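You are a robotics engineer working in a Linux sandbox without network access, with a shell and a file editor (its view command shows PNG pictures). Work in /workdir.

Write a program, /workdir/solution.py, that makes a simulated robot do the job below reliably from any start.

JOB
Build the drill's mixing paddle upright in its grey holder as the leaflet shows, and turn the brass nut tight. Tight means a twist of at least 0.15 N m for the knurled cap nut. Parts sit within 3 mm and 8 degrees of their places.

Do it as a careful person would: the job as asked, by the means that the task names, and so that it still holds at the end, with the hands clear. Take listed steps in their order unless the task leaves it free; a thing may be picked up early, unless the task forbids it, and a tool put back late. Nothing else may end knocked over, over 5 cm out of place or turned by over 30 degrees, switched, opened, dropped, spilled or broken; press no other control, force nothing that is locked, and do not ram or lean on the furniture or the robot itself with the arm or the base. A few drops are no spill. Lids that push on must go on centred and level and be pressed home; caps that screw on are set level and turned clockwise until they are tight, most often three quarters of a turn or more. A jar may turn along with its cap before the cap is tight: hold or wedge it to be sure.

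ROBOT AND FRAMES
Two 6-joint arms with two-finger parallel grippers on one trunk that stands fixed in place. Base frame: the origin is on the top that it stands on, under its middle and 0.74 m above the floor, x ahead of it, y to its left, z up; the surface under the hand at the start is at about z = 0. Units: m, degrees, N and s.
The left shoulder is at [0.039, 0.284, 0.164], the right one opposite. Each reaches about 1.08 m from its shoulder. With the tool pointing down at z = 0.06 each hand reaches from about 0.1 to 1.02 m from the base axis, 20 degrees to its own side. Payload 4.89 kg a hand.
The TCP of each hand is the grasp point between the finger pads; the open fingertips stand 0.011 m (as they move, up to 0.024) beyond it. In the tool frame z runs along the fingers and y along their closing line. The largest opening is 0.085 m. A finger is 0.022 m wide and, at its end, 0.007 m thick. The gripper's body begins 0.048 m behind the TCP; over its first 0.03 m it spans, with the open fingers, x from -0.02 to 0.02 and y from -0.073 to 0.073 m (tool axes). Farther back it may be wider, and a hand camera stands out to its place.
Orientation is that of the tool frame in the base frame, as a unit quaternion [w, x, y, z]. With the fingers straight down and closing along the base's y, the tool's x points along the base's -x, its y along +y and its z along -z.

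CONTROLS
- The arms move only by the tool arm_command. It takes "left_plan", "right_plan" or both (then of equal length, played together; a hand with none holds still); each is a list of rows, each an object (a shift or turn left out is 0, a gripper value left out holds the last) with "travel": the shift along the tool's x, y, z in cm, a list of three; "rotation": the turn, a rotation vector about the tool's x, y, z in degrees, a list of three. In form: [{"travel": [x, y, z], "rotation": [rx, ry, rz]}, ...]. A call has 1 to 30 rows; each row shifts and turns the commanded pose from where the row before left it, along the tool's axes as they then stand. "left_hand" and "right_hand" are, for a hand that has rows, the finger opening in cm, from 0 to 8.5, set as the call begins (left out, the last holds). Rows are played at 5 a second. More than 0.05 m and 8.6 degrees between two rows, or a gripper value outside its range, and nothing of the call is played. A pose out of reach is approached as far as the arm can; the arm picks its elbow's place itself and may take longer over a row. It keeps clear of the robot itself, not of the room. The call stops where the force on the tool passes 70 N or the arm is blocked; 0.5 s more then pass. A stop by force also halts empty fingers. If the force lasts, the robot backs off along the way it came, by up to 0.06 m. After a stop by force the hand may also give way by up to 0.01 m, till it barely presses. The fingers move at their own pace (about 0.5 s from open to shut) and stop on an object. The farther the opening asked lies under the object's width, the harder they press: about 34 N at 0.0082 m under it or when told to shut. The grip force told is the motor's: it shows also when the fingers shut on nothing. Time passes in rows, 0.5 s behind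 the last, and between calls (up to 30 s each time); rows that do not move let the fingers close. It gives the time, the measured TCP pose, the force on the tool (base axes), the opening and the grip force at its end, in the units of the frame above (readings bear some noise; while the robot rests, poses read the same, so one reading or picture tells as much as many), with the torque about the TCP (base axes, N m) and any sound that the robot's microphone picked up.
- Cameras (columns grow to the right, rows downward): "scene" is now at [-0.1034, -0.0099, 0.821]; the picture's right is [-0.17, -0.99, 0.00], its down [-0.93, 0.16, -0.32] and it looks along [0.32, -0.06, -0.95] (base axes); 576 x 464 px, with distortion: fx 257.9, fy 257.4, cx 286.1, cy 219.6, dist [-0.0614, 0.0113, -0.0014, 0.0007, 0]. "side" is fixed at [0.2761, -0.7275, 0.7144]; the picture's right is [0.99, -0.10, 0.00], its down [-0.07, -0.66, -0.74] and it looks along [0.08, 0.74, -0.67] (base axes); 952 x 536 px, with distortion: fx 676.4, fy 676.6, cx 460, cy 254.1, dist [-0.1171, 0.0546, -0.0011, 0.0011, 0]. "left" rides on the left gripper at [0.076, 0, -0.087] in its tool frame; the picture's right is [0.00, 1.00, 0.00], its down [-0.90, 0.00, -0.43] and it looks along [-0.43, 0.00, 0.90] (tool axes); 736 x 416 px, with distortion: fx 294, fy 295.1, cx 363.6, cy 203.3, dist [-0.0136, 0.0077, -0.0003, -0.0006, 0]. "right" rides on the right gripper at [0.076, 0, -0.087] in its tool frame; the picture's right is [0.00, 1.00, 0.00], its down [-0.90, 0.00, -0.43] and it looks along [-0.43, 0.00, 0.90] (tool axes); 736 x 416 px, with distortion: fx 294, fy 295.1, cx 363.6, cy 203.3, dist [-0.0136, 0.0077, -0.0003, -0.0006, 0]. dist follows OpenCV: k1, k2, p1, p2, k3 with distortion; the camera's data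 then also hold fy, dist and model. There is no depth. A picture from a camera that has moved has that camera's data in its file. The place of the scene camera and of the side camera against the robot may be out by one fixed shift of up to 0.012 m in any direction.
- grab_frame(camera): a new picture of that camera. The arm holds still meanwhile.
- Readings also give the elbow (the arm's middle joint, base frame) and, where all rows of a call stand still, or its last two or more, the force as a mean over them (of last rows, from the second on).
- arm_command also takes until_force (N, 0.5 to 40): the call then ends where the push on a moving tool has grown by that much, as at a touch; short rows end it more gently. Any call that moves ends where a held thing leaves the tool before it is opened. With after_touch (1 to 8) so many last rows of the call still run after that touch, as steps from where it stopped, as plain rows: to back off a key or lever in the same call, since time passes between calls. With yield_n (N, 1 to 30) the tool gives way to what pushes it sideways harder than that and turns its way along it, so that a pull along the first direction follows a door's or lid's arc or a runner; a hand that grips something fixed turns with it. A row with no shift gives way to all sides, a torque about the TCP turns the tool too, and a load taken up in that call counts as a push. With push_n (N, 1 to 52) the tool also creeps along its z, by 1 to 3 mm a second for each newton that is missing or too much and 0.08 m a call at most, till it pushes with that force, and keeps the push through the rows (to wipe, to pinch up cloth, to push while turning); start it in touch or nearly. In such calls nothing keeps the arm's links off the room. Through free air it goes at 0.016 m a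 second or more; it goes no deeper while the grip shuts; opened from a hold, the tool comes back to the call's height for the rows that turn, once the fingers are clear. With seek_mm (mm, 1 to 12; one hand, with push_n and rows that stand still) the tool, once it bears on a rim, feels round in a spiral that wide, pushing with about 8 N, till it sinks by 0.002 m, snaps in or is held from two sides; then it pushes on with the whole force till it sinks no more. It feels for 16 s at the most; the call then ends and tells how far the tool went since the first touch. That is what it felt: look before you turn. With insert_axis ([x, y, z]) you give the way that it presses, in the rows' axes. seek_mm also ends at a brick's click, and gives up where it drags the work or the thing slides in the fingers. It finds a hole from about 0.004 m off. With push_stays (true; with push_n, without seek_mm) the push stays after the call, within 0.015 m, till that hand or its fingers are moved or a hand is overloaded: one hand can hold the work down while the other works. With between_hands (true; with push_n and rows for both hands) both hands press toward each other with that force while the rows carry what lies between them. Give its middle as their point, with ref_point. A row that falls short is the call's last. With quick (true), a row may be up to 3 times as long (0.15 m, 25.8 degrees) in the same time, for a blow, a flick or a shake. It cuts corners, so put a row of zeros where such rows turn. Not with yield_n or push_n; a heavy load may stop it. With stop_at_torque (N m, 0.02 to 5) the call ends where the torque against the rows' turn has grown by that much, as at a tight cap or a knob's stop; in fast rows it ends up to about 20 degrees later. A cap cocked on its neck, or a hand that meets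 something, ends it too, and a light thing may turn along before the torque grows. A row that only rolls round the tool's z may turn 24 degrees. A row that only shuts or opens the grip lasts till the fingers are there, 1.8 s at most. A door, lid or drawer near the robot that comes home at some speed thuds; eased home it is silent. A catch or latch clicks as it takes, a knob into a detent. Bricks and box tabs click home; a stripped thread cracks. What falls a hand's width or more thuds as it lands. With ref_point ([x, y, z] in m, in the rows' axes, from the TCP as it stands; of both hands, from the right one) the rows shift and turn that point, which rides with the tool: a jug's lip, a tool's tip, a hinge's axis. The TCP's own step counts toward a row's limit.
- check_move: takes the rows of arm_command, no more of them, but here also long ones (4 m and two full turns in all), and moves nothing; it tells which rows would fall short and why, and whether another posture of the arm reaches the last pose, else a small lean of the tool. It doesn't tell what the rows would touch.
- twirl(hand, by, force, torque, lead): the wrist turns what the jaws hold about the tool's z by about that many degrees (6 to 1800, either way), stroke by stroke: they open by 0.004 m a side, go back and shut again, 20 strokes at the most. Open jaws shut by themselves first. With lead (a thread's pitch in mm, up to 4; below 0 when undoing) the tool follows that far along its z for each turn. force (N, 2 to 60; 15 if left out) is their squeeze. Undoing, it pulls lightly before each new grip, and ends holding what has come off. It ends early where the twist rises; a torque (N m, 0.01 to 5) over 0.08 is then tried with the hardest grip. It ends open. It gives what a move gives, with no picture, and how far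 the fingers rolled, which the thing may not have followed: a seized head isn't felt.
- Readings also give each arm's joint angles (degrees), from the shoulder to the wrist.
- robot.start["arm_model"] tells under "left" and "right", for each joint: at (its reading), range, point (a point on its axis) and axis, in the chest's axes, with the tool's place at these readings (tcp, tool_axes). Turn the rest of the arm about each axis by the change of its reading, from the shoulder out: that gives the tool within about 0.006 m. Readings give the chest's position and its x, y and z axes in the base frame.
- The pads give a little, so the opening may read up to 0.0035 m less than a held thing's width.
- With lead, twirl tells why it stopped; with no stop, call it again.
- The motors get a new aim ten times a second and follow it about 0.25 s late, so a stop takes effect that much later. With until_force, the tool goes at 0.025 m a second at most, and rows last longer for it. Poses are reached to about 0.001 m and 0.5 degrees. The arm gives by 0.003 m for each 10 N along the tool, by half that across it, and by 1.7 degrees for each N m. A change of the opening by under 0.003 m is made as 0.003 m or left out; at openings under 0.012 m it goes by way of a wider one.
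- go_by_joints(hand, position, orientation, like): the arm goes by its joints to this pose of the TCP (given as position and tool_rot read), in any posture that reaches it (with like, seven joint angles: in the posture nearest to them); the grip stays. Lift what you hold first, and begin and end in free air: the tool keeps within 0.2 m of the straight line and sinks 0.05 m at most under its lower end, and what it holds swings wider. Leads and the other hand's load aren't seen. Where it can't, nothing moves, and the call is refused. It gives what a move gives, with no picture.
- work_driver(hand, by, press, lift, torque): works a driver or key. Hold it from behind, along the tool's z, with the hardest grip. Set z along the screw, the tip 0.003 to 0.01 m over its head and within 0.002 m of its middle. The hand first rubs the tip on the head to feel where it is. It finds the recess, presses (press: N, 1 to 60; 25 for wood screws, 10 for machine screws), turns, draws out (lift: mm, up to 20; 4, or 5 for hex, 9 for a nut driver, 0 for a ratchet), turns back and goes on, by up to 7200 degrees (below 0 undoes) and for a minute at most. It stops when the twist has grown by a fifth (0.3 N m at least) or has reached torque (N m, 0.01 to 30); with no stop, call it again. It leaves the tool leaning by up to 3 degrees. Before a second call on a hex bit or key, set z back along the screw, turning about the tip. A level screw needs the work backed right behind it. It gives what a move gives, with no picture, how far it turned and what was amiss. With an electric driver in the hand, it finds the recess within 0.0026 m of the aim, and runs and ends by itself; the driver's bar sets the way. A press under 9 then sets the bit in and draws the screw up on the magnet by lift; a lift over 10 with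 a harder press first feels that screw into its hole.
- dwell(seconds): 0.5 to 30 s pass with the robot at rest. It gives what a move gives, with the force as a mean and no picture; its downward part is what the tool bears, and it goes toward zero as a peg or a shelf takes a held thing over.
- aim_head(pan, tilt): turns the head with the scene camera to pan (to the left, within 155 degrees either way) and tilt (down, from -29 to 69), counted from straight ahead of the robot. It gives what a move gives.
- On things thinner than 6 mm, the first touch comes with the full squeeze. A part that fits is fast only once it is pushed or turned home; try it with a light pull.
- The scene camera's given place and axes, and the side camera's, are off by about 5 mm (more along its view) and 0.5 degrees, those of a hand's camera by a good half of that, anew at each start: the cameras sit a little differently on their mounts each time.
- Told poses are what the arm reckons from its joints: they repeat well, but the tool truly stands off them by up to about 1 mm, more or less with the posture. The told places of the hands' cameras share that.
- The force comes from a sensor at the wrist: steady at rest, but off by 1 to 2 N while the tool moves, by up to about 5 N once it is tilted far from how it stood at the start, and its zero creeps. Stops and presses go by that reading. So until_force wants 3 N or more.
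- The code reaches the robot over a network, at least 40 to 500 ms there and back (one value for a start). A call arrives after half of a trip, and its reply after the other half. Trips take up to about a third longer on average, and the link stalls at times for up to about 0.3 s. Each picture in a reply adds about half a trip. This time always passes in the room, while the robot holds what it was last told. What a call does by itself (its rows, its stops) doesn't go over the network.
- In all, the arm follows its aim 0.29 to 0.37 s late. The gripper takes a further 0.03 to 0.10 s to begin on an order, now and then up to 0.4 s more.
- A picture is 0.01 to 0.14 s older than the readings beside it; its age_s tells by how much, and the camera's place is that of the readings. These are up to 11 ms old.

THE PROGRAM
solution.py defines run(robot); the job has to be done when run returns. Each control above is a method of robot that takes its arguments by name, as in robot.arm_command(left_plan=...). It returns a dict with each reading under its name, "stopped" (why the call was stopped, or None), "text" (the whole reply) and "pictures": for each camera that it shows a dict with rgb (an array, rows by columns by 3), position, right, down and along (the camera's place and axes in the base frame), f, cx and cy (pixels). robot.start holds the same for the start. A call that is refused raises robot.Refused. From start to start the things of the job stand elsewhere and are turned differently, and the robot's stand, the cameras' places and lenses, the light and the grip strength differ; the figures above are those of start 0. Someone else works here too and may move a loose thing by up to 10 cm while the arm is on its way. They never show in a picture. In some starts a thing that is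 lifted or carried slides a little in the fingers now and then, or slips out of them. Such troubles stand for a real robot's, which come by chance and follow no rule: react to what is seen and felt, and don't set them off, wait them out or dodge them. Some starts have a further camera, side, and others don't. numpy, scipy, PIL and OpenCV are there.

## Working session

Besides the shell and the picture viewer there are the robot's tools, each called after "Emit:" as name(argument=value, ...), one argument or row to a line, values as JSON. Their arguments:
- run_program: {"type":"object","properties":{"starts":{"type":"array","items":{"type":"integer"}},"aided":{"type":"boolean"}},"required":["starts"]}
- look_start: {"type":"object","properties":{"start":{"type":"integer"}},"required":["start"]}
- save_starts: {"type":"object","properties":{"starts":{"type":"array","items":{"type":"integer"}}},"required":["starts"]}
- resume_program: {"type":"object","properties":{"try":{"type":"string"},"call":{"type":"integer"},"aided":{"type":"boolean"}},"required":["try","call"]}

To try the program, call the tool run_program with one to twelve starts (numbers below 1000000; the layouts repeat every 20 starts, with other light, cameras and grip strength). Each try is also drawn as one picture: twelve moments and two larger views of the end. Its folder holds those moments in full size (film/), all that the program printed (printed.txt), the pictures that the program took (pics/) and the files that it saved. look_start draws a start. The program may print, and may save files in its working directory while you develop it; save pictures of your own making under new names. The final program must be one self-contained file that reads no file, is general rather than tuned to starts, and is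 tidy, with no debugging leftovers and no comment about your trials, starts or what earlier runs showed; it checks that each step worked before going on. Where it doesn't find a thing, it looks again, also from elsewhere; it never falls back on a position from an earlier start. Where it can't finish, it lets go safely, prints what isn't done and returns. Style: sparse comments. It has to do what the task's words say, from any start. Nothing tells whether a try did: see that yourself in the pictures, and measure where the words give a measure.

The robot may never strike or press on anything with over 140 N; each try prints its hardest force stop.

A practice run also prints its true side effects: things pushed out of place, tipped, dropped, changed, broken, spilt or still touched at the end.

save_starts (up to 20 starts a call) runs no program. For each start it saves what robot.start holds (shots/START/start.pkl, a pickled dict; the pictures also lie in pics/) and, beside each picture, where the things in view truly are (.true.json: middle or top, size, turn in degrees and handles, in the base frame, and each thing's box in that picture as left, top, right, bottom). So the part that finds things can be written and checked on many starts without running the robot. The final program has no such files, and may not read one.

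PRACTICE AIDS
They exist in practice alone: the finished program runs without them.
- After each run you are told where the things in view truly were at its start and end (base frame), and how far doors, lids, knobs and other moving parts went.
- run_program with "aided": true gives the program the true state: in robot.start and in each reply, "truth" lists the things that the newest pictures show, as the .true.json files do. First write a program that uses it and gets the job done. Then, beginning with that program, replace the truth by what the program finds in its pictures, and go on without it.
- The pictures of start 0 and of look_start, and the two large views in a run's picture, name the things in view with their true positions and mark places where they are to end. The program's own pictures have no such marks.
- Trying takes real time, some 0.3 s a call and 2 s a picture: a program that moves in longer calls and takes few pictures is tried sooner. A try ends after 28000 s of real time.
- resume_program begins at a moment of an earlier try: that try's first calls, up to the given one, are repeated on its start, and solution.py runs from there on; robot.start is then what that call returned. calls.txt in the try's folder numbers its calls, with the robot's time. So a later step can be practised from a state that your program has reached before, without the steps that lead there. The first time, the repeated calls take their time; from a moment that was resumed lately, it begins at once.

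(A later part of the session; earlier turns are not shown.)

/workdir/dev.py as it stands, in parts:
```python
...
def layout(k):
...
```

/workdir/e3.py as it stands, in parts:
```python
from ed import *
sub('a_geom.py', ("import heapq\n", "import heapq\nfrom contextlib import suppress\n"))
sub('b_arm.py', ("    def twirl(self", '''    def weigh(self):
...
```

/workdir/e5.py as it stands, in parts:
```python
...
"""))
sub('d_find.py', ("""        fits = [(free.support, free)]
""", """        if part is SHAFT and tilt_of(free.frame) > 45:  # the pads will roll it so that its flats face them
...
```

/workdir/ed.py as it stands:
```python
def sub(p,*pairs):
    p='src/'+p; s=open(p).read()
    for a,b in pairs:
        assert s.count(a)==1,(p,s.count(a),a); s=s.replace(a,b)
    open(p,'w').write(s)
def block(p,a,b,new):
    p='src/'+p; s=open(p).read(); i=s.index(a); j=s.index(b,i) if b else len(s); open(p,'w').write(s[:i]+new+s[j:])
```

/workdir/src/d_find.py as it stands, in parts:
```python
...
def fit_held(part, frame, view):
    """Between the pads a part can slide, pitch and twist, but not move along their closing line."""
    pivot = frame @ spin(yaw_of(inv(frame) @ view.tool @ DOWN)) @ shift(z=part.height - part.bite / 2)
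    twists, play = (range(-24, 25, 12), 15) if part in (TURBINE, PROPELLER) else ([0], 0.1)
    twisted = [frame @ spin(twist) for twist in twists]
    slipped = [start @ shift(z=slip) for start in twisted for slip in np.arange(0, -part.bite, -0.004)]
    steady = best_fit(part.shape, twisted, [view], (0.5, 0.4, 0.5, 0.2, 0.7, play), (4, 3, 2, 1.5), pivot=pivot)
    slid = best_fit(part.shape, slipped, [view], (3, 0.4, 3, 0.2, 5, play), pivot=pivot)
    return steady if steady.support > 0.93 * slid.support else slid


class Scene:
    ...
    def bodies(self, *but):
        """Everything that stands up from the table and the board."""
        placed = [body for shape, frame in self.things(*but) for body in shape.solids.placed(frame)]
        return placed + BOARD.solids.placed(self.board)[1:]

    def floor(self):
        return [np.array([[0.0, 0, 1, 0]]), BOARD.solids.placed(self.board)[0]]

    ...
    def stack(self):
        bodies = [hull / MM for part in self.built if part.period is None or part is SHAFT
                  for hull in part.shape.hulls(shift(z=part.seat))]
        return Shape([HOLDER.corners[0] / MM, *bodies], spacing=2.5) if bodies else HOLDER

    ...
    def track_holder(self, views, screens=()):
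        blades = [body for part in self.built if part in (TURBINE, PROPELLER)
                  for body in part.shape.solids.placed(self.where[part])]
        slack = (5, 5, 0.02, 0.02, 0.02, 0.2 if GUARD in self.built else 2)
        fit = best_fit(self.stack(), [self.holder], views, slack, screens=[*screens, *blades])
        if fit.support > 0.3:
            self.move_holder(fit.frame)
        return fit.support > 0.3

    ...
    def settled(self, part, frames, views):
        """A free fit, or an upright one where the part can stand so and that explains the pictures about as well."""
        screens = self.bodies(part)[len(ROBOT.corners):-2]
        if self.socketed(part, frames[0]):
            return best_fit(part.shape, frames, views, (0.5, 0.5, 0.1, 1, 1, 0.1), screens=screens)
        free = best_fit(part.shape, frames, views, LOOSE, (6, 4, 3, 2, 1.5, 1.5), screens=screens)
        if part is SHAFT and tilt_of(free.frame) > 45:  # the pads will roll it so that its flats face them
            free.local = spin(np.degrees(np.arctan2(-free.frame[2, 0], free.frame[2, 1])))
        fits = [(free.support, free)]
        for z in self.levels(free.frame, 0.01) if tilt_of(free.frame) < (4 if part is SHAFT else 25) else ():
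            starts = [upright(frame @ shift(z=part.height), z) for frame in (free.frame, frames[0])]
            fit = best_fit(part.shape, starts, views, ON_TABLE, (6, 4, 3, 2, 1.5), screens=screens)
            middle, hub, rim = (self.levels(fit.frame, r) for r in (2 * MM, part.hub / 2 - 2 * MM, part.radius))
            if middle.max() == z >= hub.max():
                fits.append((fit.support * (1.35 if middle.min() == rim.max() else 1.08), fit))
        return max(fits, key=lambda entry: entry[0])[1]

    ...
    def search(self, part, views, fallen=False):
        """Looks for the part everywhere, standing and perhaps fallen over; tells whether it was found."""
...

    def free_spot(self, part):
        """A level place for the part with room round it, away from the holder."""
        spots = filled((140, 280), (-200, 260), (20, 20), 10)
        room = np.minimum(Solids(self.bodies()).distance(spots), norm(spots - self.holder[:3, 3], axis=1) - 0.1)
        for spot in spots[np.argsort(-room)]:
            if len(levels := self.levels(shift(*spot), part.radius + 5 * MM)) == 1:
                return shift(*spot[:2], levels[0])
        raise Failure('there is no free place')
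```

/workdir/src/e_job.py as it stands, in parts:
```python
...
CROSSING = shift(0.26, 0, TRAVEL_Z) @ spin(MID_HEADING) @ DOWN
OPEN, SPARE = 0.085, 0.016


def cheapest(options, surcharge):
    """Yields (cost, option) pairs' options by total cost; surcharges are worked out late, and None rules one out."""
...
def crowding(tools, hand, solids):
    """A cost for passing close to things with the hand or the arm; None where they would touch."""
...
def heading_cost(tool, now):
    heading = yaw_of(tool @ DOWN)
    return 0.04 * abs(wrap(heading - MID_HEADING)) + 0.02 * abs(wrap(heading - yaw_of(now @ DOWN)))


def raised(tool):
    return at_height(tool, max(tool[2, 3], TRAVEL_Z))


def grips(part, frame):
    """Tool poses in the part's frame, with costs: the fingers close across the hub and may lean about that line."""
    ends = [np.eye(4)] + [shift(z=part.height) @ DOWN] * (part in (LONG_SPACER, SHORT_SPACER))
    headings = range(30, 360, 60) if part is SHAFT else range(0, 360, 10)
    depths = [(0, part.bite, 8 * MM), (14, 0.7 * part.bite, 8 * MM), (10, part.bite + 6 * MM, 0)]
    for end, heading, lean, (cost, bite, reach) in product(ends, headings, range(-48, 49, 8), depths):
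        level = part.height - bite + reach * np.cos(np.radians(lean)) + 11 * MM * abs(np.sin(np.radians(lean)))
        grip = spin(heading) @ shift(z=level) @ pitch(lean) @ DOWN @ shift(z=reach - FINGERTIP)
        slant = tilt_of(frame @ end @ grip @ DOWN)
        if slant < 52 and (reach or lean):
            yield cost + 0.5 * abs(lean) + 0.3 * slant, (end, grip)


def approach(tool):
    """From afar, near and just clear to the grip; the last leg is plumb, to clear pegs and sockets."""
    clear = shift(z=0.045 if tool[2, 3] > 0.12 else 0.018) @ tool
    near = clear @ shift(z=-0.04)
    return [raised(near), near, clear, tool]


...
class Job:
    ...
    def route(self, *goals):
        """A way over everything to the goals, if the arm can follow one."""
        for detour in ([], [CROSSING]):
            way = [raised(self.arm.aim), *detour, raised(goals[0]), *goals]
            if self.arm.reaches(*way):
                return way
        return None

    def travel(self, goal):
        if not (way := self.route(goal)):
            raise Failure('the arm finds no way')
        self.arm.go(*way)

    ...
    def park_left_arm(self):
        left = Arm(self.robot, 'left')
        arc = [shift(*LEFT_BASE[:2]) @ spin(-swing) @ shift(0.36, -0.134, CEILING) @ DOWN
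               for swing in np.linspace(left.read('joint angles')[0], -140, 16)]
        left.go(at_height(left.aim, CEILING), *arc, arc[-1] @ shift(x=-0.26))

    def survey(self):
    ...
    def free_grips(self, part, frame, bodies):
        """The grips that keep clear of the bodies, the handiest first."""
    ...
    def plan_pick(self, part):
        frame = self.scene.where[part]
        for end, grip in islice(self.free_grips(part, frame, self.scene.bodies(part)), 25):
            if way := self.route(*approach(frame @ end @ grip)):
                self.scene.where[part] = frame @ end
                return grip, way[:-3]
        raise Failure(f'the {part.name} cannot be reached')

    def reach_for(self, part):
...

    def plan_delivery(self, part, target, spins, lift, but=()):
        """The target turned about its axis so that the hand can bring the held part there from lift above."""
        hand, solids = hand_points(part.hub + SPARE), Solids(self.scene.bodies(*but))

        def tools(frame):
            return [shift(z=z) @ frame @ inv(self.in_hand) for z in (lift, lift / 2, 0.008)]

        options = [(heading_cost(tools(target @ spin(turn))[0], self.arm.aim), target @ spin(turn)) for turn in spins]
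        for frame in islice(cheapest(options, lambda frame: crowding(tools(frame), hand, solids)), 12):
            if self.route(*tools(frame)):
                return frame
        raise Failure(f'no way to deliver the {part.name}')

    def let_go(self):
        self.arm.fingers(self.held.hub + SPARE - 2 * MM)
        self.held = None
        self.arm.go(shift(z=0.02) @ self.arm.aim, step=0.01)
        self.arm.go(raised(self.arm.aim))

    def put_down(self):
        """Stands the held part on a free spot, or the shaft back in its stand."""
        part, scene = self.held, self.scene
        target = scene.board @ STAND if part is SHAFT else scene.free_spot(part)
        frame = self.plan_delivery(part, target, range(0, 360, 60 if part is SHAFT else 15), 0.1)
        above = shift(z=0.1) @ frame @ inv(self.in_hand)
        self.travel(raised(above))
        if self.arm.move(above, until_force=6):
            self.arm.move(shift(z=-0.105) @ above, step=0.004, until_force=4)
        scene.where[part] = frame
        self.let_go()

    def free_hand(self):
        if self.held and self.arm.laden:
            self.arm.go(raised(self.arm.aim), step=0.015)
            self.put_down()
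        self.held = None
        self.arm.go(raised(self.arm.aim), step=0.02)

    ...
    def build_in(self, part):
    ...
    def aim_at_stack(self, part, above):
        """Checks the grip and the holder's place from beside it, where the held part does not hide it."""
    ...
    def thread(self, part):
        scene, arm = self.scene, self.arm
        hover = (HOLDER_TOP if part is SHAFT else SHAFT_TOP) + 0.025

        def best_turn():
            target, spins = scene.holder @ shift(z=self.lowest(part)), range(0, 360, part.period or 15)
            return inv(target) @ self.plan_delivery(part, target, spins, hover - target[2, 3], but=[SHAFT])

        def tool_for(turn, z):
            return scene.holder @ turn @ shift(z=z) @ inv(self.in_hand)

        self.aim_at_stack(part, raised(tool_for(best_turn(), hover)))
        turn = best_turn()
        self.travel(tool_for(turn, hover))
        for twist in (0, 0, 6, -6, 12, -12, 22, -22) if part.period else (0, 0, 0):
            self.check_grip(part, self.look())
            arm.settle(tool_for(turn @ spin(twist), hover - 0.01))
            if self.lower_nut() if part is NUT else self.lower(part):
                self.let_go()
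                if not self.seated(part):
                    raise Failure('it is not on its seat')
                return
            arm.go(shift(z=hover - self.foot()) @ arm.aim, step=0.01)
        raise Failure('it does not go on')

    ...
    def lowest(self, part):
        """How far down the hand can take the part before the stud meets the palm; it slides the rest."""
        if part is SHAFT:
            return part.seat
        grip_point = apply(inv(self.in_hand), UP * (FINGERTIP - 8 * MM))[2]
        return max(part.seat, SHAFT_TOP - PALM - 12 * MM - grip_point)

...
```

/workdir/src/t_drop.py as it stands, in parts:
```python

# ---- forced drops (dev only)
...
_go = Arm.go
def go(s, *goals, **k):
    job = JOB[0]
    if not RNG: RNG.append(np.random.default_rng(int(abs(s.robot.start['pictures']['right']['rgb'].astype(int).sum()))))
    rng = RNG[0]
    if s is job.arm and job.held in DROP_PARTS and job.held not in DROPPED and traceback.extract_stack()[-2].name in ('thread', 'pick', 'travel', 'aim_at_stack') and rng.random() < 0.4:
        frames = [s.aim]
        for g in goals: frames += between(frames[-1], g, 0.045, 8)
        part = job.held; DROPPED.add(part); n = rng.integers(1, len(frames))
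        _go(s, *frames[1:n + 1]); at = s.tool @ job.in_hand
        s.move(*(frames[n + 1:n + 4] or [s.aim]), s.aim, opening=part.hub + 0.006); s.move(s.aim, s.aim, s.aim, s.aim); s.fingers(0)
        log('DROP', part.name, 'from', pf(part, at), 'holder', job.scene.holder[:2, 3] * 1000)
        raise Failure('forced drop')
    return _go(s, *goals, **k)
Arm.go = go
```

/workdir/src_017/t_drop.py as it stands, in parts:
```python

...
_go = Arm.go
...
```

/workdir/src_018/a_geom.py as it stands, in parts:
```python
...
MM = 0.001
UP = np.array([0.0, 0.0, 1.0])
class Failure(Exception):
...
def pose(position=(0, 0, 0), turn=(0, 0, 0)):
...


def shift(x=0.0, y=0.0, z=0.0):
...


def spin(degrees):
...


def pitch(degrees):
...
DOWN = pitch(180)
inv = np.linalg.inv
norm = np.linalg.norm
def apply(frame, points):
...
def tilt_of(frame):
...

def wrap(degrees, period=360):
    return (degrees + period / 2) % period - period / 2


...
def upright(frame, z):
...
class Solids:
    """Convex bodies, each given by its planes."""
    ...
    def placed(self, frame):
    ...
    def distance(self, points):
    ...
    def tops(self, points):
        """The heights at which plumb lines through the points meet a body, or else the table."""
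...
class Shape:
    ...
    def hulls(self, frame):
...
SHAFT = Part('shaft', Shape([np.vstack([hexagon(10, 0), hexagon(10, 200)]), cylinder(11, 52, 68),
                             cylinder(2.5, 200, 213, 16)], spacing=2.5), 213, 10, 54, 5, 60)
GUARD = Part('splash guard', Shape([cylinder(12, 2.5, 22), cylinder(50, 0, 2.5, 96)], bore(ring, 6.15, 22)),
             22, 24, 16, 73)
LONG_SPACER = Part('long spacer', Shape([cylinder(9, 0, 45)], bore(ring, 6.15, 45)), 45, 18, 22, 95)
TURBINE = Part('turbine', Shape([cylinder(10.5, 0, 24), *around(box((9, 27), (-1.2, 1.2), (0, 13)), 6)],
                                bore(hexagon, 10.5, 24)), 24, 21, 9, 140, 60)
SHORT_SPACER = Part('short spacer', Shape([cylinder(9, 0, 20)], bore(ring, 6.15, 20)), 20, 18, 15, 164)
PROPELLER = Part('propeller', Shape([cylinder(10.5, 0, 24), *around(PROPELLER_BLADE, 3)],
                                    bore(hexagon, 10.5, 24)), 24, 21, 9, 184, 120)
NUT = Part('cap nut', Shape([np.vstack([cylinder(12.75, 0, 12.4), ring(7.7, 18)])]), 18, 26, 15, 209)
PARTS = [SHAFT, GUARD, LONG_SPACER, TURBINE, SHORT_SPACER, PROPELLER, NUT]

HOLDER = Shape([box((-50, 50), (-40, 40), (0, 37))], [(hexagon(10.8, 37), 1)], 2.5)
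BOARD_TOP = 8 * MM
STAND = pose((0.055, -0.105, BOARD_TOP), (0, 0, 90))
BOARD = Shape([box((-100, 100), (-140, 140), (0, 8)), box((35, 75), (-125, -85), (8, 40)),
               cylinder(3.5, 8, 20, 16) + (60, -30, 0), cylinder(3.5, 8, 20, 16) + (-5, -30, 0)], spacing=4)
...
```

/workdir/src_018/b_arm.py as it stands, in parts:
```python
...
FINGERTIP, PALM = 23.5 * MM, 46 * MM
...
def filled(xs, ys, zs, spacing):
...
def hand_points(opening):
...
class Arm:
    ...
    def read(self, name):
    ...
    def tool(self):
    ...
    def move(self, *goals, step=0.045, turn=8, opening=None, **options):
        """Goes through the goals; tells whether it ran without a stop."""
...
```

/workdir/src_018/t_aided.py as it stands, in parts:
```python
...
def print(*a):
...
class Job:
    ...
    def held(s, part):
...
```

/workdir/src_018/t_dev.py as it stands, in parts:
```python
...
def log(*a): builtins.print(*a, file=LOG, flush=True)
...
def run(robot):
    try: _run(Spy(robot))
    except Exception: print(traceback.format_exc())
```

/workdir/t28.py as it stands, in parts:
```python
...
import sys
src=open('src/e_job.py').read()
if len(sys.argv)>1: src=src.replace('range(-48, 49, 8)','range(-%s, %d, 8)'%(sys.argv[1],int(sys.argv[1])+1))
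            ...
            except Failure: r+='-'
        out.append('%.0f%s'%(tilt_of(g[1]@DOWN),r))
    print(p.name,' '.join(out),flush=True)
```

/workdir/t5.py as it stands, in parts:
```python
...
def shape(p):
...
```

```bash
cd /workdir && cat > e6.py <<'EOF'
from ed import *
sub('a_geom.py', ("def wrap(", '''def slant_of(tool):
    return tilt_of(tool @ DOWN)


def wrap('''))
sub('d_find.py', ("""        if part is SHAFT and tilt_of(free.frame) > 45:  # the pads will roll it so that its flats face them
            free.local = spin(np.degrees(np.arctan2(-free.frame[2, 0], free.frame[2, 1])))
""", """        if part not in BLADED and 45 < tilt_of(free.frame) < 135:  # a lying rod rolls into line with the pads
            free.local = spin(np.degrees(np.arctan2(-free.frame[2, 0], free.frame[2, 1])))
"""),
("if part in (TURBINE, PROPELLER) else ([0], 0.1)", "if part in BLADED else ([0], 0.1)"),
("""        blades = [body for part in self.built if part in (TURBINE, PROPELLER)
                  for body in part.shape.solids.placed(self.where[part])]
""", """        blades = [body for part in self.built if part in BLADED for body in part.shape.solids.placed(self.where[part])]
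"""),
("""        bodies = [hull / MM for part in self.built if part.period is None or part is SHAFT
                  for hull in part.shape.hulls(shift(z=part.seat))]
""", """        bodies = [hull / MM for part in self.built if part not in BLADED
                  for hull in part.shape.hulls(shift(z=part.seat))]
"""))
sub('a_geom.py', ("PARTS = [SHAFT, GUARD, LONG_SPACER, TURBINE, SHORT_SPACER, PROPELLER, NUT]\n",
 "PARTS = [SHAFT, GUARD, LONG_SPACER, TURBINE, SHORT_SPACER, PROPELLER, NUT]\nSPACERS, BLADED = (LONG_SPACER, SHORT_SPACER), (TURBINE, PROPELLER)\n"))
block('d_find.py', "    def free_spot(self, part):", None, '''    def free_spots(self, part):
        """Level places for the part away from the holder, those with the most room first."""
        spots = filled((130, 280), (-200, 260), (20, 20), 25)
        room = np.minimum(Solids(self.bodies()).distance(spots), norm(spots - self.holder[:3, 3], axis=1) - 0.1)
        for k in np.argsort(-room):
            levels = self.levels(shift(*spots[k]), part.radius + 5 * MM)
            if len(levels) == 1 and room[k] > part.radius:
                yield shift(*spots[k, :2], levels[0])
''')
block('e_job.py', "def grips(part, frame):", "def approach(", '''def plumb(tool):
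    return upright(tool @ DOWN, tool[2, 3]) @ DOWN


def grips(part, frame):
    """Tool poses in the part's frame, with costs: the fingers close across the hub and may lean about that line."""
    ends = [np.eye(4)] + [shift(z=part.height) @ DOWN] * (part in SPACERS)
    headings = range(30, 360, 60) if part is SHAFT else range(0, 360, 10)
    depths = [(0, part.bite, 8 * MM), (14, 0.7 * part.bite, 8 * MM), (10, part.bite + 6 * MM, 0)]
    leans = range(-48, 49, 8)
    if 45 < tilt_of(frame) < 135:
        depths, leans = [(0, part.bite, 5 * MM), (8, 0.7 * part.bite, 5 * MM), (20, part.bite, 2 * MM)], range(-88, 89, 8)
    for end, heading, lean, (cost, bite, reach) in product(ends, headings, leans, depths):
        level = part.height - bite + reach * np.cos(np.radians(lean)) + 11 * MM * abs(np.sin(np.radians(lean)))
        grip = spin(heading) @ shift(z=level) @ pitch(lean) @ DOWN @ shift(z=reach - FINGERTIP)
        slant = slant_of(frame @ end @ grip)
        if slant < 52 and (reach or lean):
            yield cost + 0.5 * abs(lean) + 0.3 * slant, (end, grip)


def stances(part, grip):
    """Poses on a level, with costs, from which a part held by this grip settles upright."""
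    lean, limit = slant_of(grip), np.degrees(np.arctan2(part.hub, part.height)) - 5
    hinge = np.cross(UP, grip[:3, 2])
    for tilt in np.arange(0, np.clip(lean - STEEP, 1, limit), 4):
        frame = pose(turn=tilt * hinge / (norm(hinge) + 1e-9))
        frame[2, 3] = -apply(frame, part.shape.points)[:, 2].min()
        yield from ((0.3 * tilt + max(0, lean - tilt - 44), spin(turn) @ frame) for turn in range(0, 360, 15))


''')
sub('e_job.py', ("OPEN, SPARE = 0.085, 0.016\n", "OPEN, SPARE = 0.085, 0.016\nSTEEP = 35\n"),
("""        for detour in ([], [CROSSING]):
            way = [raised(self.arm.aim), *detour, raised(goals[0]), *goals]
""", """        start, end = raised(self.arm.aim), raised(goals[0])
        first, last = ([plumb(tool)] * (slant_of(tool) > STEEP) for tool in (start, end))
        for detour in ([], [CROSSING]):
            way = [start, *first, *detour, *last, end, *goals]
"""),
("""                return grip, way[:-3]
""", """                return grip, way[:-3]
        del self.scene.where[part]
"""),
("""        def best_turn():
            target, spins = scene.holder @ shift(z=self.lowest(part)), range(0, 360, part.period or 15)
            return inv(target) @ self.plan_delivery(part, target, spins, hover - target[2, 3], but=[SHAFT])
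""", """        def best_turn():
            target = scene.holder @ shift(z=self.lowest(part))
            targets = [(0, target @ spin(turn)) for turn in range(0, 360, part.period or 15)]
            return inv(target) @ self.plan_delivery(targets, hover - target[2, 3], but=[SHAFT])
"""),
("""        self.aim_at_stack(part, raised(tool_for(best_turn(), hover)))
""", """        if slant_of(self.in_hand) < STEEP:
            self.aim_at_stack(part, raised(tool_for(best_turn(), hover)))
        elif part is not SHAFT:
            raise Failure('it has to be stood up and taken from above')
"""))
block('e_job.py', "    def plan_delivery(", "    def let_go(", '''    def plan_delivery(self, targets, lift, but=()):
        """The handiest of the (cost, pose) targets to which the held part can be lowered from lift above."""
        hand, solids = hand_points(self.held.hub + SPARE), Solids(self.scene.floor() + self.scene.bodies(*but))

        def tools(frame):
            return [shift(z=z) @ frame @ inv(self.in_hand) for z in (lift, lift / 2, 0.005)]

        options = [(cost + heading_cost(frame @ inv(self.in_hand), self.arm.aim), frame) for cost, frame in targets]
        for frame in islice(cheapest(options, lambda frame: crowding(tools(frame), hand, solids)), 25):
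            if self.route(*tools(frame)):
                return frame
        raise Failure(f'there is no way to deliver the {self.held.name}')

''')
block('e_job.py', "    def put_down(self):", "    def free_hand(", '''    def put_down(self):
        """Stands the held part on a free spot, or the shaft back in its stand."""
        part, scene = self.held, self.scene
        if part is SHAFT:
            targets = [(0, scene.board @ STAND @ spin(turn)) for turn in range(0, 360, 60)]
        else:
            spots = enumerate(islice(scene.free_spots(part), 20))
            targets = [(0.5 * rank + cost, spot @ stance)
                       for (rank, spot), (cost, stance) in product(spots, stances(part, inv(self.in_hand)))]
        frame = self.plan_delivery(targets, 0.1)
        above = shift(z=0.1) @ frame @ inv(self.in_hand)
        self.travel(raised(above))
        if self.arm.move(above, until_force=6):
            self.arm.move(shift(z=-0.105) @ above, step=0.004, until_force=4)
        scene.where[part] = frame if part is SHAFT else upright(frame, scene.levels(frame, 0).max())
        self.let_go()

''')
EOF
python3 e6.py
python3 - <<'EOF'
s=open('/workdir/t28.py').read()
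i=s.index("        hover="); j=s.index("        out.append('%.0f%s'")
s=s[:i]+'''        j.held=p; t0=time.time()
        if p is SHAFT: T=[(0,s.holder@shift(z=p.seat)@spin(t)) for t in range(0,360,60)]
        else: T=[(0.5*r+c,sp@st) for (r,sp),(c,st) in product(enumerate(islice(s.free_spots(p),20)),stances(p,g[1]))]
        try: f=j.plan_delivery(T,0.057 if p is SHAFT else 0.1); r='/%.0f/%.0f(%.0fs)'%(tilt_of(f),slant_of(f@g[1]),time.time()-t0)
        except Failure: r='-(%.0fs)'%(time.time()-t0)
'''+s[j:]
open('/workdir/t28.py','w').write(s)
EOF
time OMP_NUM_THREADS=1 python3 t28.py
```

```text
shaft 88-(0s) 88-(0s) NONE NONE 88-(0s) 80-(0s) NONE 88/0/88(0s) 48/0/48(0s) NONE 64/0/64(0s) 72/0/72(0s)
long spacer 80-(5s) 64/16/48(0s) NONE 64/16/48(0s) 80-(5s) 88-(3s) 80-(5s) NONE 80/16/64(0s) 80/16/64(0s) NONE NONE
turbine 80/36/44(0s) 64/20/44(0s) 72/28/44(0s) 40/0/40(0s) 40/0/40(0s) 40/0/40(0s) NONE 72/28/44(0s) 80/36/44(0s) 88/36/52(0s) 64/24/40(0s) 40/0/40(0s)
short spacer NONE NONE 72/36/36(1s) NONE NONE NONE NONE NONE 88/36/52(7s) 88/36/52(2s) NONE NONE
propeller 80/36/44(0s) 88/36/52(0s) 72/28/44(0s) NONE 80/36/44(0s) 56/12/44(0s) 40/0/40(0s) NONE 88/36/52(0s) 40/0/40(0s) 64/28/36(0s) 56/12/44(0s)
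cap nut NONE NONE NONE NONE 56/12/44(0s) 56/12/44(1s) 48/8/40(0s) NONE 64/20/44(0s) NONE 64/20/44(0s) NONE
real	0m51.124s
user	0m42.330s
sys	0m8.604s
```

```bash
cd /workdir && cat > t29.py <<'EOF'
from dev import *
import sys
exec(open('src/e_job.py').read())
class A: aim=CROSSING
def job(s):
    j=Job.__new__(Job); j.scene=s; j.arm=A; j.blocked=[]; j.route=lambda *a:True; return j
rng=np.random.default_rng(int(sys.argv[1]))
for i,p in enumerate(PARTS):
    if p not in (LONG_SPACER,SHORT_SPACER,NUT): continue
    out=[]
    while len(out)<16:
        k=rng.integers(20); s=layout(k); a=rng.uniform(0,0.9); c=(1-a)*s.where[p][:2,3]+a*s.holder[:2,3]+rng.normal(0,0.04,2)
        for q in PARTS[:i]: s.where[q]=s.holder@shift(z=q.seat); s.built.append(q)
        f=shift(*c)@spin(rng.uniform(0,360))@pitch(90)@spin(90)@shift(z=-p.height/2)
        P=apply(f,p.shape.points); z=Solids(BOARD.solids.placed(s.board)[:1]).tops(P); f=shift(z=(z-P[:,2]).max())@f
        if Solids(s.bodies(p)).distance(apply(f,p.shape.points)).min()<0.001: continue
        j=job(s); g=next(j.free_grips(p,f,s.bodies(p)),None); u=any(j.free_grips(p,shift(*c,z.max()),s.bodies(p)))
        nl=g is not None or any(j.free_grips(p,f,s.bodies(*PARTS[i:])))
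        out.append('%s%s%s@%.0f'%('%.0f'%slant_of(g[1]) if g else 'NONE','' if u else '*','L' if nl and g is None else '',norm(c-s.holder[:2,3])*100))
    print(p.name,' '.join(out),flush=True)
EOF
(OMP_NUM_THREADS=1 python3 t29.py 1 > /tmp/o1 2>&1 & OMP_NUM_THREADS=1 python3 t29.py 2 > /tmp/o2 2>&1; wait); cat /tmp/o1 /tmp/o2
```

```text
long spacer NONE@11 80@14 NONE@7 88@9 80@10 80@8 NONE@8 56@15 88@19 88@22 NONE@12 NONE@9 72@14 80@14 88@8 64@18
short spacer NONE@14 NONE*@9 NONE*@12 NONE@6 80@20 NONE@10 80@13 NONE@15 64@12 NONE@10 88@18 80@22 88@13 NONE*@16 NONE@7 88@10
cap nut 88@11 72@11 NONE@9 72@15 NONE*@17 72@9 NONE@12 NONE@13 NONE@10 NONE@8 NONE@8 72@10 NONE@17 48@8 NONE@16 NONE@16
long spacer 88@10 NONE@11 80@20 NONE@9 88@10 NONE@8 80@11 88@18 64@20 64@17 NONE@11 80@22 88@11 80@29 NONE@10 80@12
short spacer 88@19 80@15 NONE@15 88@18 NONEL@11 NONE@10 NONE*@7 NONE@9 88@10 NONE@14 NONE@11 64@15 NONE@13 NONE@10 NONE@11 88@20
cap nut 88@14 88@8 56@24 NONE@15 NONE*@6 NONE@13 NONE*@7 NONE@7 88@10 NONE@8 NONE@8 NONE@7 56@8 88@19 NONE@8 NONE*@7
```

```bash
cd /workdir && cat > src/t_six.py <<'EOF'
DROP_PARTS = PARTS[1:]
def no_twirl(s):
    s.park_left_arm(); s.survey()
    for part in PARTS: s.build_in(part)
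Job.run = no_twirl
EOF
sed -i "s/('thread', 'pick', 'travel', 'aim_at_stack') and rng.random() < 0.4/('aim_at_stack',) and rng.random() < 0.9/" src/t_drop.py; sed -i 's/n = rng.integers(1, len(frames))/n = rng.integers(1, max(2, len(frames) - 2))/' src/t_drop.py; ./mk.sh src/t_dev.py src/t_drop.py src/t_six.py
```

```text
1402 solution.py
```

Emit:
run_program(
  starts=[0,1,3,4,7,10],
  aided=true,
)

```text
start 0: the program ran to its end; ended at 13 s after 3 calls; force stops 0; side effects: none; picture: runs/021_start0/film.png
truly, at the start (base frame, m): paddle holder middle [0.207, -0.211, 0.019], turned -161.0 degrees; paddle shaft middle [0.225, -0.03, 0.114], turned -90.0 degrees; splash guard middle [0.22, 0.171, 0.019], turned -151.0 degrees; long spacer middle [0.23, 0.045, 0.031], turned -90.0 degrees; six-blade turbine middle [0.084, 0.16, 0.02], turned -172.0 degrees; short spacer middle [0.129, 0.015, 0.018], turned -177.0 degrees; three-blade propeller middle [0.14, 0.065, 0.02], turned 8.0 degrees; knurled cap nut middle [0.153, -0.056, 0.017], turned 76.0 degrees; paddle leaflet middle [0.445, 0.029, 0.133], turned -90.0 degrees
truly, at the end (base frame, m): paddle holder middle [0.207, -0.211, 0.019], turned -161.0 degrees; paddle shaft middle [0.225, -0.03, 0.114], turned -90.0 degrees; splash guard middle [0.22, 0.171, 0.019], turned -151.0 degrees; long spacer middle [0.23, 0.045, 0.031], turned -90.0 degrees; six-blade turbine middle [0.084, 0.16, 0.02], turned -172.0 degrees; short spacer middle [0.129, 0.015, 0.018], turned -177.0 degrees; three-blade propeller middle [0.14, 0.065, 0.02], turned 8.0 degrees; knurled cap nut middle [0.153, -0.056, 0.017], turned 76.0 degrees; paddle leaflet middle [0.445, 0.029, 0.133],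 turned -90.0 degrees
Traceback (most recent call last):
  File "solution.py", line 1378, in run
    try: _run(Spy(robot))
         ~~~~^^^^^^^^^^^^
  File "solution.py", line 1314, in run
    job.run()
    ~~~~~~~^^
  File "solution.py", line 1400, in no_twirl
    s.park_left_arm(); s.survey()
                       ~~~~~~~~^^
  File "solution.py", line 980, in survey
    views = list(self.tour(SURVEY))
  File "solution.py", line 954, in tour
    if way := self.route(shift(x, y, z) @ spin(heading) @ DOWN):
              ~~~~~~~~~~^^^^^^^^^^^^^^^^^^^^^^^^^^^^^^^^^^^^^^^
  File "solution.py", line 940, in route
    first, last = ([plumb(tool)] * (slant_of(tool) > STEEP) for tool in (start, end))
    ^^^^^^^^^^^
  File "solution.py", line 940, in <genexpr>
    first, last = ([plumb(tool)] * (slant_of(tool) > STEEP) for tool in (start, end))
                   ~~~~~~~~~~~~~~^~~~~~~~~~~~~~~~~~~~~~~~~~
TypeError: can't multiply sequence by non-int of type 'numpy.bool'

start 1: the program ran to its end; ended at 13 s after 3 calls; force stops 0; side effects: none; picture: runs/021_start1/film.png
truly, at the start (base frame, m): paddle holder middle [0.2, -0.211, 0.019], turned 135.0 degrees; paddle shaft middle [0.225, -0.03, 0.114], turned -90.0 degrees; splash guard middle [0.197, 0.194, 0.019], turned 135.0 degrees; long spacer middle [0.23, 0.045, 0.031], turned -90.0 degrees; six-blade turbine middle [0.075, 0.177, 0.02], turned 137.0 degrees; short spacer middle [0.166, -0.032, 0.018], turned -156.0 degrees; three-blade propeller middle [0.137, 0.069, 0.02], turned 38.0 degrees; knurled cap nut middle [0.102, -0.063, 0.017], turned -98.0 degrees; paddle leaflet middle [0.414, 0.089, 0.133], turned -89.0 degrees
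truly, at the end (base frame, m): paddle holder middle [0.2, -0.211, 0.019], turned 135.0 degrees; paddle shaft middle [0.225, -0.03, 0.114], turned -90.0 degrees; splash guard middle [0.197, 0.194, 0.019], turned 135.0 degrees; long spacer middle [0.23, 0.045, 0.031], turned -90.0 degrees; six-blade turbine middle [0.075, 0.177, 0.02], turned 137.0 degrees; short spacer middle [0.166, -0.032, 0.018], turned -156.0 degrees; three-blade propeller middle [0.137, 0.069, 0.02], turned 38.0 degrees; knurled cap nut middle [0.102, -0.063, 0.017], turned -98.0 degrees; paddle leaflet middle [0.414, 0.089, 0.133], turned -89.0 degrees
Traceback (most recent call last):
  File "solution.py", line 1378, in run
    try: _run(Spy(robot))
         ~~~~^^^^^^^^^^^^
  File "solution.py", line 1314, in run
    job.run()
    ~~~~~~~^^
  File "solution.py", line 1400, in no_twirl
    s.park_left_arm(); s.survey()
                       ~~~~~~~~^^
  File "solution.py", line 980, in survey
    views = list(self.tour(SURVEY))
  File "solution.py", line 954, in tour
    if way := self.route(shift(x, y, z) @ spin(heading) @ DOWN):
              ~~~~~~~~~~^^^^^^^^^^^^^^^^^^^^^^^^^^^^^^^^^^^^^^^
  File "solution.py", line 940, in route
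    first, last = ([plumb(tool)] * (slant_of(tool) > STEEP) for tool in (start, end))
    ^^^^^^^^^^^
  File "solution.py", line 940, in <genexpr>
    first, last = ([plumb(tool)] * (slant_of(tool) > STEEP) for tool in (start, end))
                   ~~~~~~~~~~~~~~^~~~~~~~~~~~~~~~~~~~~~~~~~
TypeError: can't multiply sequence by non-int of type 'numpy.bool'

start 3: the program ran to its end; ended at 11 s after 3 calls; force stops 0; side effects: none; picture: runs/021_start3/film.png
truly, at the start (base frame, m): paddle holder middle [0.195, -0.188, 0.019], turned -91.0 degrees; paddle shaft middle [0.225, -0.03, 0.114], turned -90.0 degrees; splash guard middle [0.249, 0.231, 0.017], turned -178.0 degrees; long spacer middle [0.23, 0.045, 0.031], turned -90.0 degrees; six-blade turbine middle [0.109, 0.276, 0.012], turned -175.0 degrees; short spacer middle [0.162, -0.022, 0.018], turned 179.0 degrees; three-blade propeller middle [0.105, 0.077, 0.02], turned -70.0 degrees; knurled cap nut middle [0.079, -0.106, 0.009], turned 99.0 degrees; paddle leaflet middle [0.458, 0.088, 0.133], turned -97.0 degrees
truly, at the end (base frame, m): paddle holder middle [0.195, -0.188, 0.019], turned -91.0 degrees; paddle shaft middle [0.225, -0.03, 0.114], turned -90.0 degrees; splash guard middle [0.249, 0.231, 0.017], turned -178.0 degrees; long spacer middle [0.23, 0.045, 0.031], turned -90.0 degrees; six-blade turbine middle [0.109, 0.276, 0.012], turned -175.0 degrees; short spacer middle [0.162, -0.022, 0.018], turned 179.0 degrees; three-blade propeller middle [0.105, 0.077, 0.02], turned -70.0 degrees; knurled cap nut middle [0.079, -0.106, 0.009], turned 99.0 degrees; paddle leaflet middle [0.458, 0.088, 0.133], turned -97.0 degrees
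Traceback (most recent call last):
  File "solution.py", line 1378, in run
    try: _run(Spy(robot))
         ~~~~^^^^^^^^^^^^
  File "solution.py", line 1314, in run
    job.run()
    ~~~~~~~^^
  File "solution.py", line 1400, in no_twirl
    s.park_left_arm(); s.survey()
                       ~~~~~~~~^^
  File "solution.py", line 980, in survey
    views = list(self.tour(SURVEY))
  File "solution.py", line 954, in tour
    if way := self.route(shift(x, y, z) @ spin(heading) @ DOWN):
              ~~~~~~~~~~^^^^^^^^^^^^^^^^^^^^^^^^^^^^^^^^^^^^^^^
  File "solution.py", line 940, in route
    first, last = ([plumb(tool)] * (slant_of(tool) > STEEP) for tool in (start, end))
    ^^^^^^^^^^^
  File "solution.py", line 940, in <genexpr>
    first, last = ([plumb(tool)] * (slant_of(tool) > STEEP) for tool in (start, end))
                   ~~~~~~~~~~~~~~^~~~~~~~~~~~~~~~~~~~~~~~~~
TypeError: can't multiply sequence by non-int of type 'numpy.bool'

start 4: the program ran to its end; ended at 12 s after 3 calls; force stops 0; side effects: none; picture: runs/021_start4/film.png
truly, at the start (base frame, m): paddle holder middle [0.179, -0.195, 0.019], turned -72.0 degrees; paddle shaft middle [0.225, -0.03, 0.114], turned -90.0 degrees; splash guard middle [0.203, 0.212, 0.019], turned 146.0 degrees; long spacer middle [0.23, 0.045, 0.031], turned -90.0 degrees; six-blade turbine middle [0.041, 0.177, 0.012], turned -147.0 degrees; short spacer middle [0.105, 0.015, 0.018], turned -174.0 degrees; three-blade propeller middle [0.177, 0.086, 0.02], turned 104.0 degrees; knurled cap nut middle [0.171, 0.002, 0.017], turned 100.0 degrees; paddle leaflet middle [0.456, 0.052, 0.133], turned -102.0 degrees
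truly, at the end (base frame, m): paddle holder middle [0.179, -0.195, 0.019], turned -72.0 degrees; paddle shaft middle [0.225, -0.03, 0.114], turned -90.0 degrees; splash guard middle [0.203, 0.212, 0.019], turned 146.0 degrees; long spacer middle [0.23, 0.045, 0.031], turned -90.0 degrees; six-blade turbine middle [0.041, 0.177, 0.012], turned -147.0 degrees; short spacer middle [0.105, 0.015, 0.018], turned -174.0 degrees; three-blade propeller middle [0.177, 0.086, 0.02], turned 104.0 degrees; knurled cap nut middle [0.171, 0.002, 0.017], turned 100.0 degrees; paddle leaflet middle [0.456, 0.052, 0.133], turned -102.0 degrees
Traceback (most recent call last):
  File "solution.py", line 1378, in run
    try: _run(Spy(robot))
         ~~~~^^^^^^^^^^^^
  File "solution.py", line 1314, in run
    job.run()
    ~~~~~~~^^
  File "solution.py", line 1400, in no_twirl
    s.park_left_arm(); s.survey()
                       ~~~~~~~~^^
  File "solution.py", line 980, in survey
    views = list(self.tour(SURVEY))
  File "solution.py", line 954, in tour
    if way := self.route(shift(x, y, z) @ spin(heading) @ DOWN):
              ~~~~~~~~~~^^^^^^^^^^^^^^^^^^^^^^^^^^^^^^^^^^^^^^^
  File "solution.py", line 940, in route
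    first, last = ([plumb(tool)] * (slant_of(tool) > STEEP) for tool in (start, end))
    ^^^^^^^^^^^
  File "solution.py", line 940, in <genexpr>
    first, last = ([plumb(tool)] * (slant_of(tool) > STEEP) for tool in (start, end))
                   ~~~~~~~~~~~~~~^~~~~~~~~~~~~~~~~~~~~~~~~~
TypeError: can't multiply sequence by non-int of type 'numpy.bool'

start 7: the program ran to its end; ended at 8 s after 2 calls; force stops 0; side effects: none; picture: runs/021_start7/film.png
truly, at the start (base frame, m): paddle holder middle [0.198, -0.061, 0.019], turned 150.0 degrees; paddle shaft middle [0.225, 0.07, 0.114], turned -90.0 degrees; splash guard middle [0.249, 0.225, 0.019], turned 101.0 degrees; long spacer middle [0.306, 0.117, 0.023], turned 136.0 degrees; six-blade turbine middle [0.193, 0.331, 0.017], turned -155.0 degrees; short spacer middle [0.165, 0.145, 0.018], turned -90.0 degrees; three-blade propeller middle [0.105, 0.177, 0.02], turned -70.0 degrees; knurled cap nut middle [0.168, 0.101, 0.017], turned -58.0 degrees; paddle leaflet middle [0.446, 0.192, 0.133], turned -90.0 degrees; paddle parts board middle [0.17, 0.175, 0.02], turned -90.0 degrees
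truly, at the end (base frame, m): paddle holder middle [0.198, -0.061, 0.019], turned 150.0 degrees; paddle shaft middle [0.225, 0.07, 0.114], turned -90.0 degrees; splash guard middle [0.249, 0.225, 0.019], turned 101.0 degrees; long spacer middle [0.306, 0.117, 0.023], turned 136.0 degrees; six-blade turbine middle [0.193, 0.331, 0.017], turned -155.0 degrees; short spacer middle [0.165, 0.145, 0.018], turned -90.0 degrees; three-blade propeller middle [0.105, 0.177, 0.02], turned -70.0 degrees; knurled cap nut middle [0.168, 0.101, 0.017], turned -58.0 degrees; paddle leaflet middle [0.446, 0.192, 0.133], turned -90.0 degrees
Traceback (most recent call last):
  File "solution.py", line 1378, in run
    try: _run(Spy(robot))
         ~~~~^^^^^^^^^^^^
  File "solution.py", line 1314, in run
    job.run()
    ~~~~~~~^^
  File "solution.py", line 1400, in no_twirl
    s.park_left_arm(); s.survey()
                       ~~~~~~~~^^
  File "solution.py", line 980, in survey
    views = list(self.tour(SURVEY))
  File "solution.py", line 954, in tour
    if way := self.route(shift(x, y, z) @ spin(heading) @ DOWN):
              ~~~~~~~~~~^^^^^^^^^^^^^^^^^^^^^^^^^^^^^^^^^^^^^^^
  File "solution.py", line 940, in route
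    first, last = ([plumb(tool)] * (slant_of(tool) > STEEP) for tool in (start, end))
    ^^^^^^^^^^^
  File "solution.py", line 940, in <genexpr>
    first, last = ([plumb(tool)] * (slant_of(tool) > STEEP) for tool in (start, end))
                   ~~~~~~~~~~~~~~^~~~~~~~~~~~~~~~~~~~~~~~~~
TypeError: can't multiply sequence by non-int of type 'numpy.bool'

start 10: the program ran to its end; ended at 11 s after 3 calls; force stops 0; side effects: none; picture: runs/021_start10/film.png
truly, at the start (base frame, m): paddle holder middle [0.194, -0.179, 0.019], turned -106.0 degrees; paddle shaft middle [0.225, -0.03, 0.114], turned -90.0 degrees; splash guard middle [0.243, 0.146, 0.019], turned -11.0 degrees; long spacer middle [0.23, 0.045, 0.031], turned -90.0 degrees; six-blade turbine middle [0.101, 0.243, 0.012], turned -126.0 degrees; short spacer middle [0.165, 0.045, 0.018], turned -90.0 degrees; three-blade propeller middle [0.105, 0.077, 0.02], turned -70.0 degrees; knurled cap nut middle [0.143, -0.009, 0.017], turned 70.0 degrees; paddle leaflet middle [0.439, 0.074, 0.133], turned -84.0 degrees
truly, at the end (base frame, m): paddle holder middle [0.194, -0.179, 0.019], turned -106.0 degrees; paddle shaft middle [0.225, -0.03, 0.114], turned -90.0 degrees; splash guard middle [0.243, 0.146, 0.019], turned -11.0 degrees; long spacer middle [0.23, 0.045, 0.031], turned -90.0 degrees; six-blade turbine middle [0.101, 0.243, 0.012], turned -126.0 degrees; short spacer middle [0.165, 0.045, 0.018], turned -90.0 degrees; three-blade propeller middle [0.105, 0.077, 0.02], turned -70.0 degrees; knurled cap nut middle [0.143, -0.009, 0.017], turned 70.0 degrees; paddle leaflet middle [0.439, 0.074, 0.133], turned -84.0 degrees
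Traceback (most recent call last):
  File "solution.py", line 1378, in run
    try: _run(Spy(robot))
         ~~~~^^^^^^^^^^^^
  File "solution.py", line 1314, in run
    job.run()
    ~~~~~~~^^
  File "solution.py", line 1400, in no_twirl
    s.park_left_arm(); s.survey()
                       ~~~~~~~~^^
  File "solution.py", line 980, in survey
    views = list(self.tour(SURVEY))
  File "solution.py", line 954, in tour
    if way := self.route(shift(x, y, z) @ spin(heading) @ DOWN):
              ~~~~~~~~~~^^^^^^^^^^^^^^^^^^^^^^^^^^^^^^^^^^^^^^^
  File "solution.py", line 940, in route
    first, last = ([plumb(tool)] * (slant_of(tool) > STEEP) for tool in (start, end))
    ^^^^^^^^^^^
  File "solution.py", line 940, in <genexpr>
    first, last = ([plumb(tool)] * (slant_of(tool) > STEEP) for tool in (start, end))
                   ~~~~~~~~~~~~~~^~~~~~~~~~~~~~~~~~~~~~~~~~
TypeError: can't multiply sequence by non-int of type 'numpy.bool'
```

```bash
cd /workdir && for d in runs/021_*; do echo $d; grep -h "^DROP\|^search.*fallen\|FAILED\|leant\|passed its limit" $d/log.txt | sed 's/yaw [-0-9.]* //g; s/holder.*//' | cut -c1-120 | uniq; done
```

```text
runs/021_start0
runs/021_start1
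runs/021_start10
runs/021_start3
runs/021_start4
runs/021_start7
```

```bash
cd /workdir && python3 - <<'EOF'
from ed import *
sub('e_job.py', ("([plumb(tool)] * (slant_of(tool) > STEEP) for tool in (start, end))", "([plumb(tool)] if slant_of(tool) > STEEP else [] for tool in (start, end))"))
sub('t_dev.py', ("except Exception: print(traceback.format_exc())", "except Exception: log(traceback.format_exc()); print(traceback.format_exc()[-300:])"))
EOF
cat > dr.sh <<'EOF'
for d in runs/$1_*; do echo $d; grep -h "^DROP\|^search.*fallen\|leant\|passed its limit\|plan_pick.*lean [3-9][0-9]" $d/log.txt | sed 's/yaw [-0-9.]* //g; s/holder.*//' | cut -c1-120 | uniq; done
EOF
./mk.sh src/t_dev.py src/t_drop.py src/t_six.py
```

```text
1402 solution.py
```

Emit:
run_program(
  starts=[0],
  aided=true,
)

```text
start 0: the program ran to its end; ended at 666 s after 417 calls; force stops 0; side effects: none; picture: runs/022_start0/film.png
truly, at the start (base frame, m): paddle holder middle [0.207, -0.211, 0.019], turned -161.0 degrees; paddle shaft middle [0.225, -0.03, 0.114], turned -90.0 degrees; splash guard middle [0.22, 0.171, 0.019], turned -151.0 degrees; long spacer middle [0.23, 0.045, 0.031], turned -90.0 degrees; six-blade turbine middle [0.084, 0.16, 0.02], turned -172.0 degrees; short spacer middle [0.129, 0.015, 0.018], turned -177.0 degrees; three-blade propeller middle [0.14, 0.065, 0.02], turned 8.0 degrees; knurled cap nut middle [0.153, -0.056, 0.017], turned 76.0 degrees; paddle leaflet middle [0.445, 0.029, 0.133], turned -90.0 degrees
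truly, at the end (base frame, m): paddle holder middle [0.207, -0.211, 0.019], turned -161.0 degrees; paddle shaft middle [0.207, -0.211, 0.111], turned -101.0 degrees; splash guard middle [0.207, -0.211, 0.084], turned -141.0 degrees; long spacer middle [0.207, -0.211, 0.118], turned -66.0 degrees; six-blade turbine middle [0.207, -0.211, 0.152], turned -161.0 degrees; short spacer middle [0.207, -0.211, 0.174], turned -168.0 degrees; three-blade propeller middle [0.204, -0.212, 0.196], turned -161.0 degrees; knurled cap nut middle [0.207, -0.211, 0.224], turned 68.0 degrees; paddle parts board middle [0.17, 0.075, 0.02], turned -90.0 degrees; paddle leaflet middle [0.445, 0.029, 0.133], turned -90.0 degrees
splash guard: forced drop; trying again
turbine: forced drop; trying again
short spacer: forced drop; trying again
propeller: forced drop; trying again
cap nut: forced drop; trying again
The paddle is built and its nut is tight.
```

```bash
cd /workdir && sh dr.sh 022
```

```text
runs/022_start0
DROP splash guard from c [216.5 131.4 280.3] tilt 0.0 
search splash guard fallen True c [214.9 123.6  19. ] tilt 0.0 | true c [215. 123.  19.] tilt 0
DROP turbine from c [170.  -75.2 272.1] tilt 0.4 
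search turbine fallen True c [125.8  -2.8  20. ] tilt 0.0 | true c [126.  -3.  20.] tilt 0
DROP short spacer from c [129.8  32.5 279.9] tilt 0.2 
search short spacer fallen True c [129.4  31.6  18. ] tilt 0.0 | true c [130.  31.  18.] tilt 0
DROP propeller from c [154.5 -37.5 273.1] tilt 0.3 
search propeller fallen True c [81.1 52.  20. ] tilt 0.0 | true c [79. 50. 20.] tilt 0
DROP cap nut from c [159.3 -47.4 280.1] tilt 0.3 
search cap nut fallen True c [162.7 -52.8  17. ] tilt 0.0 | true c [163. -53.  17.] tilt 0
```

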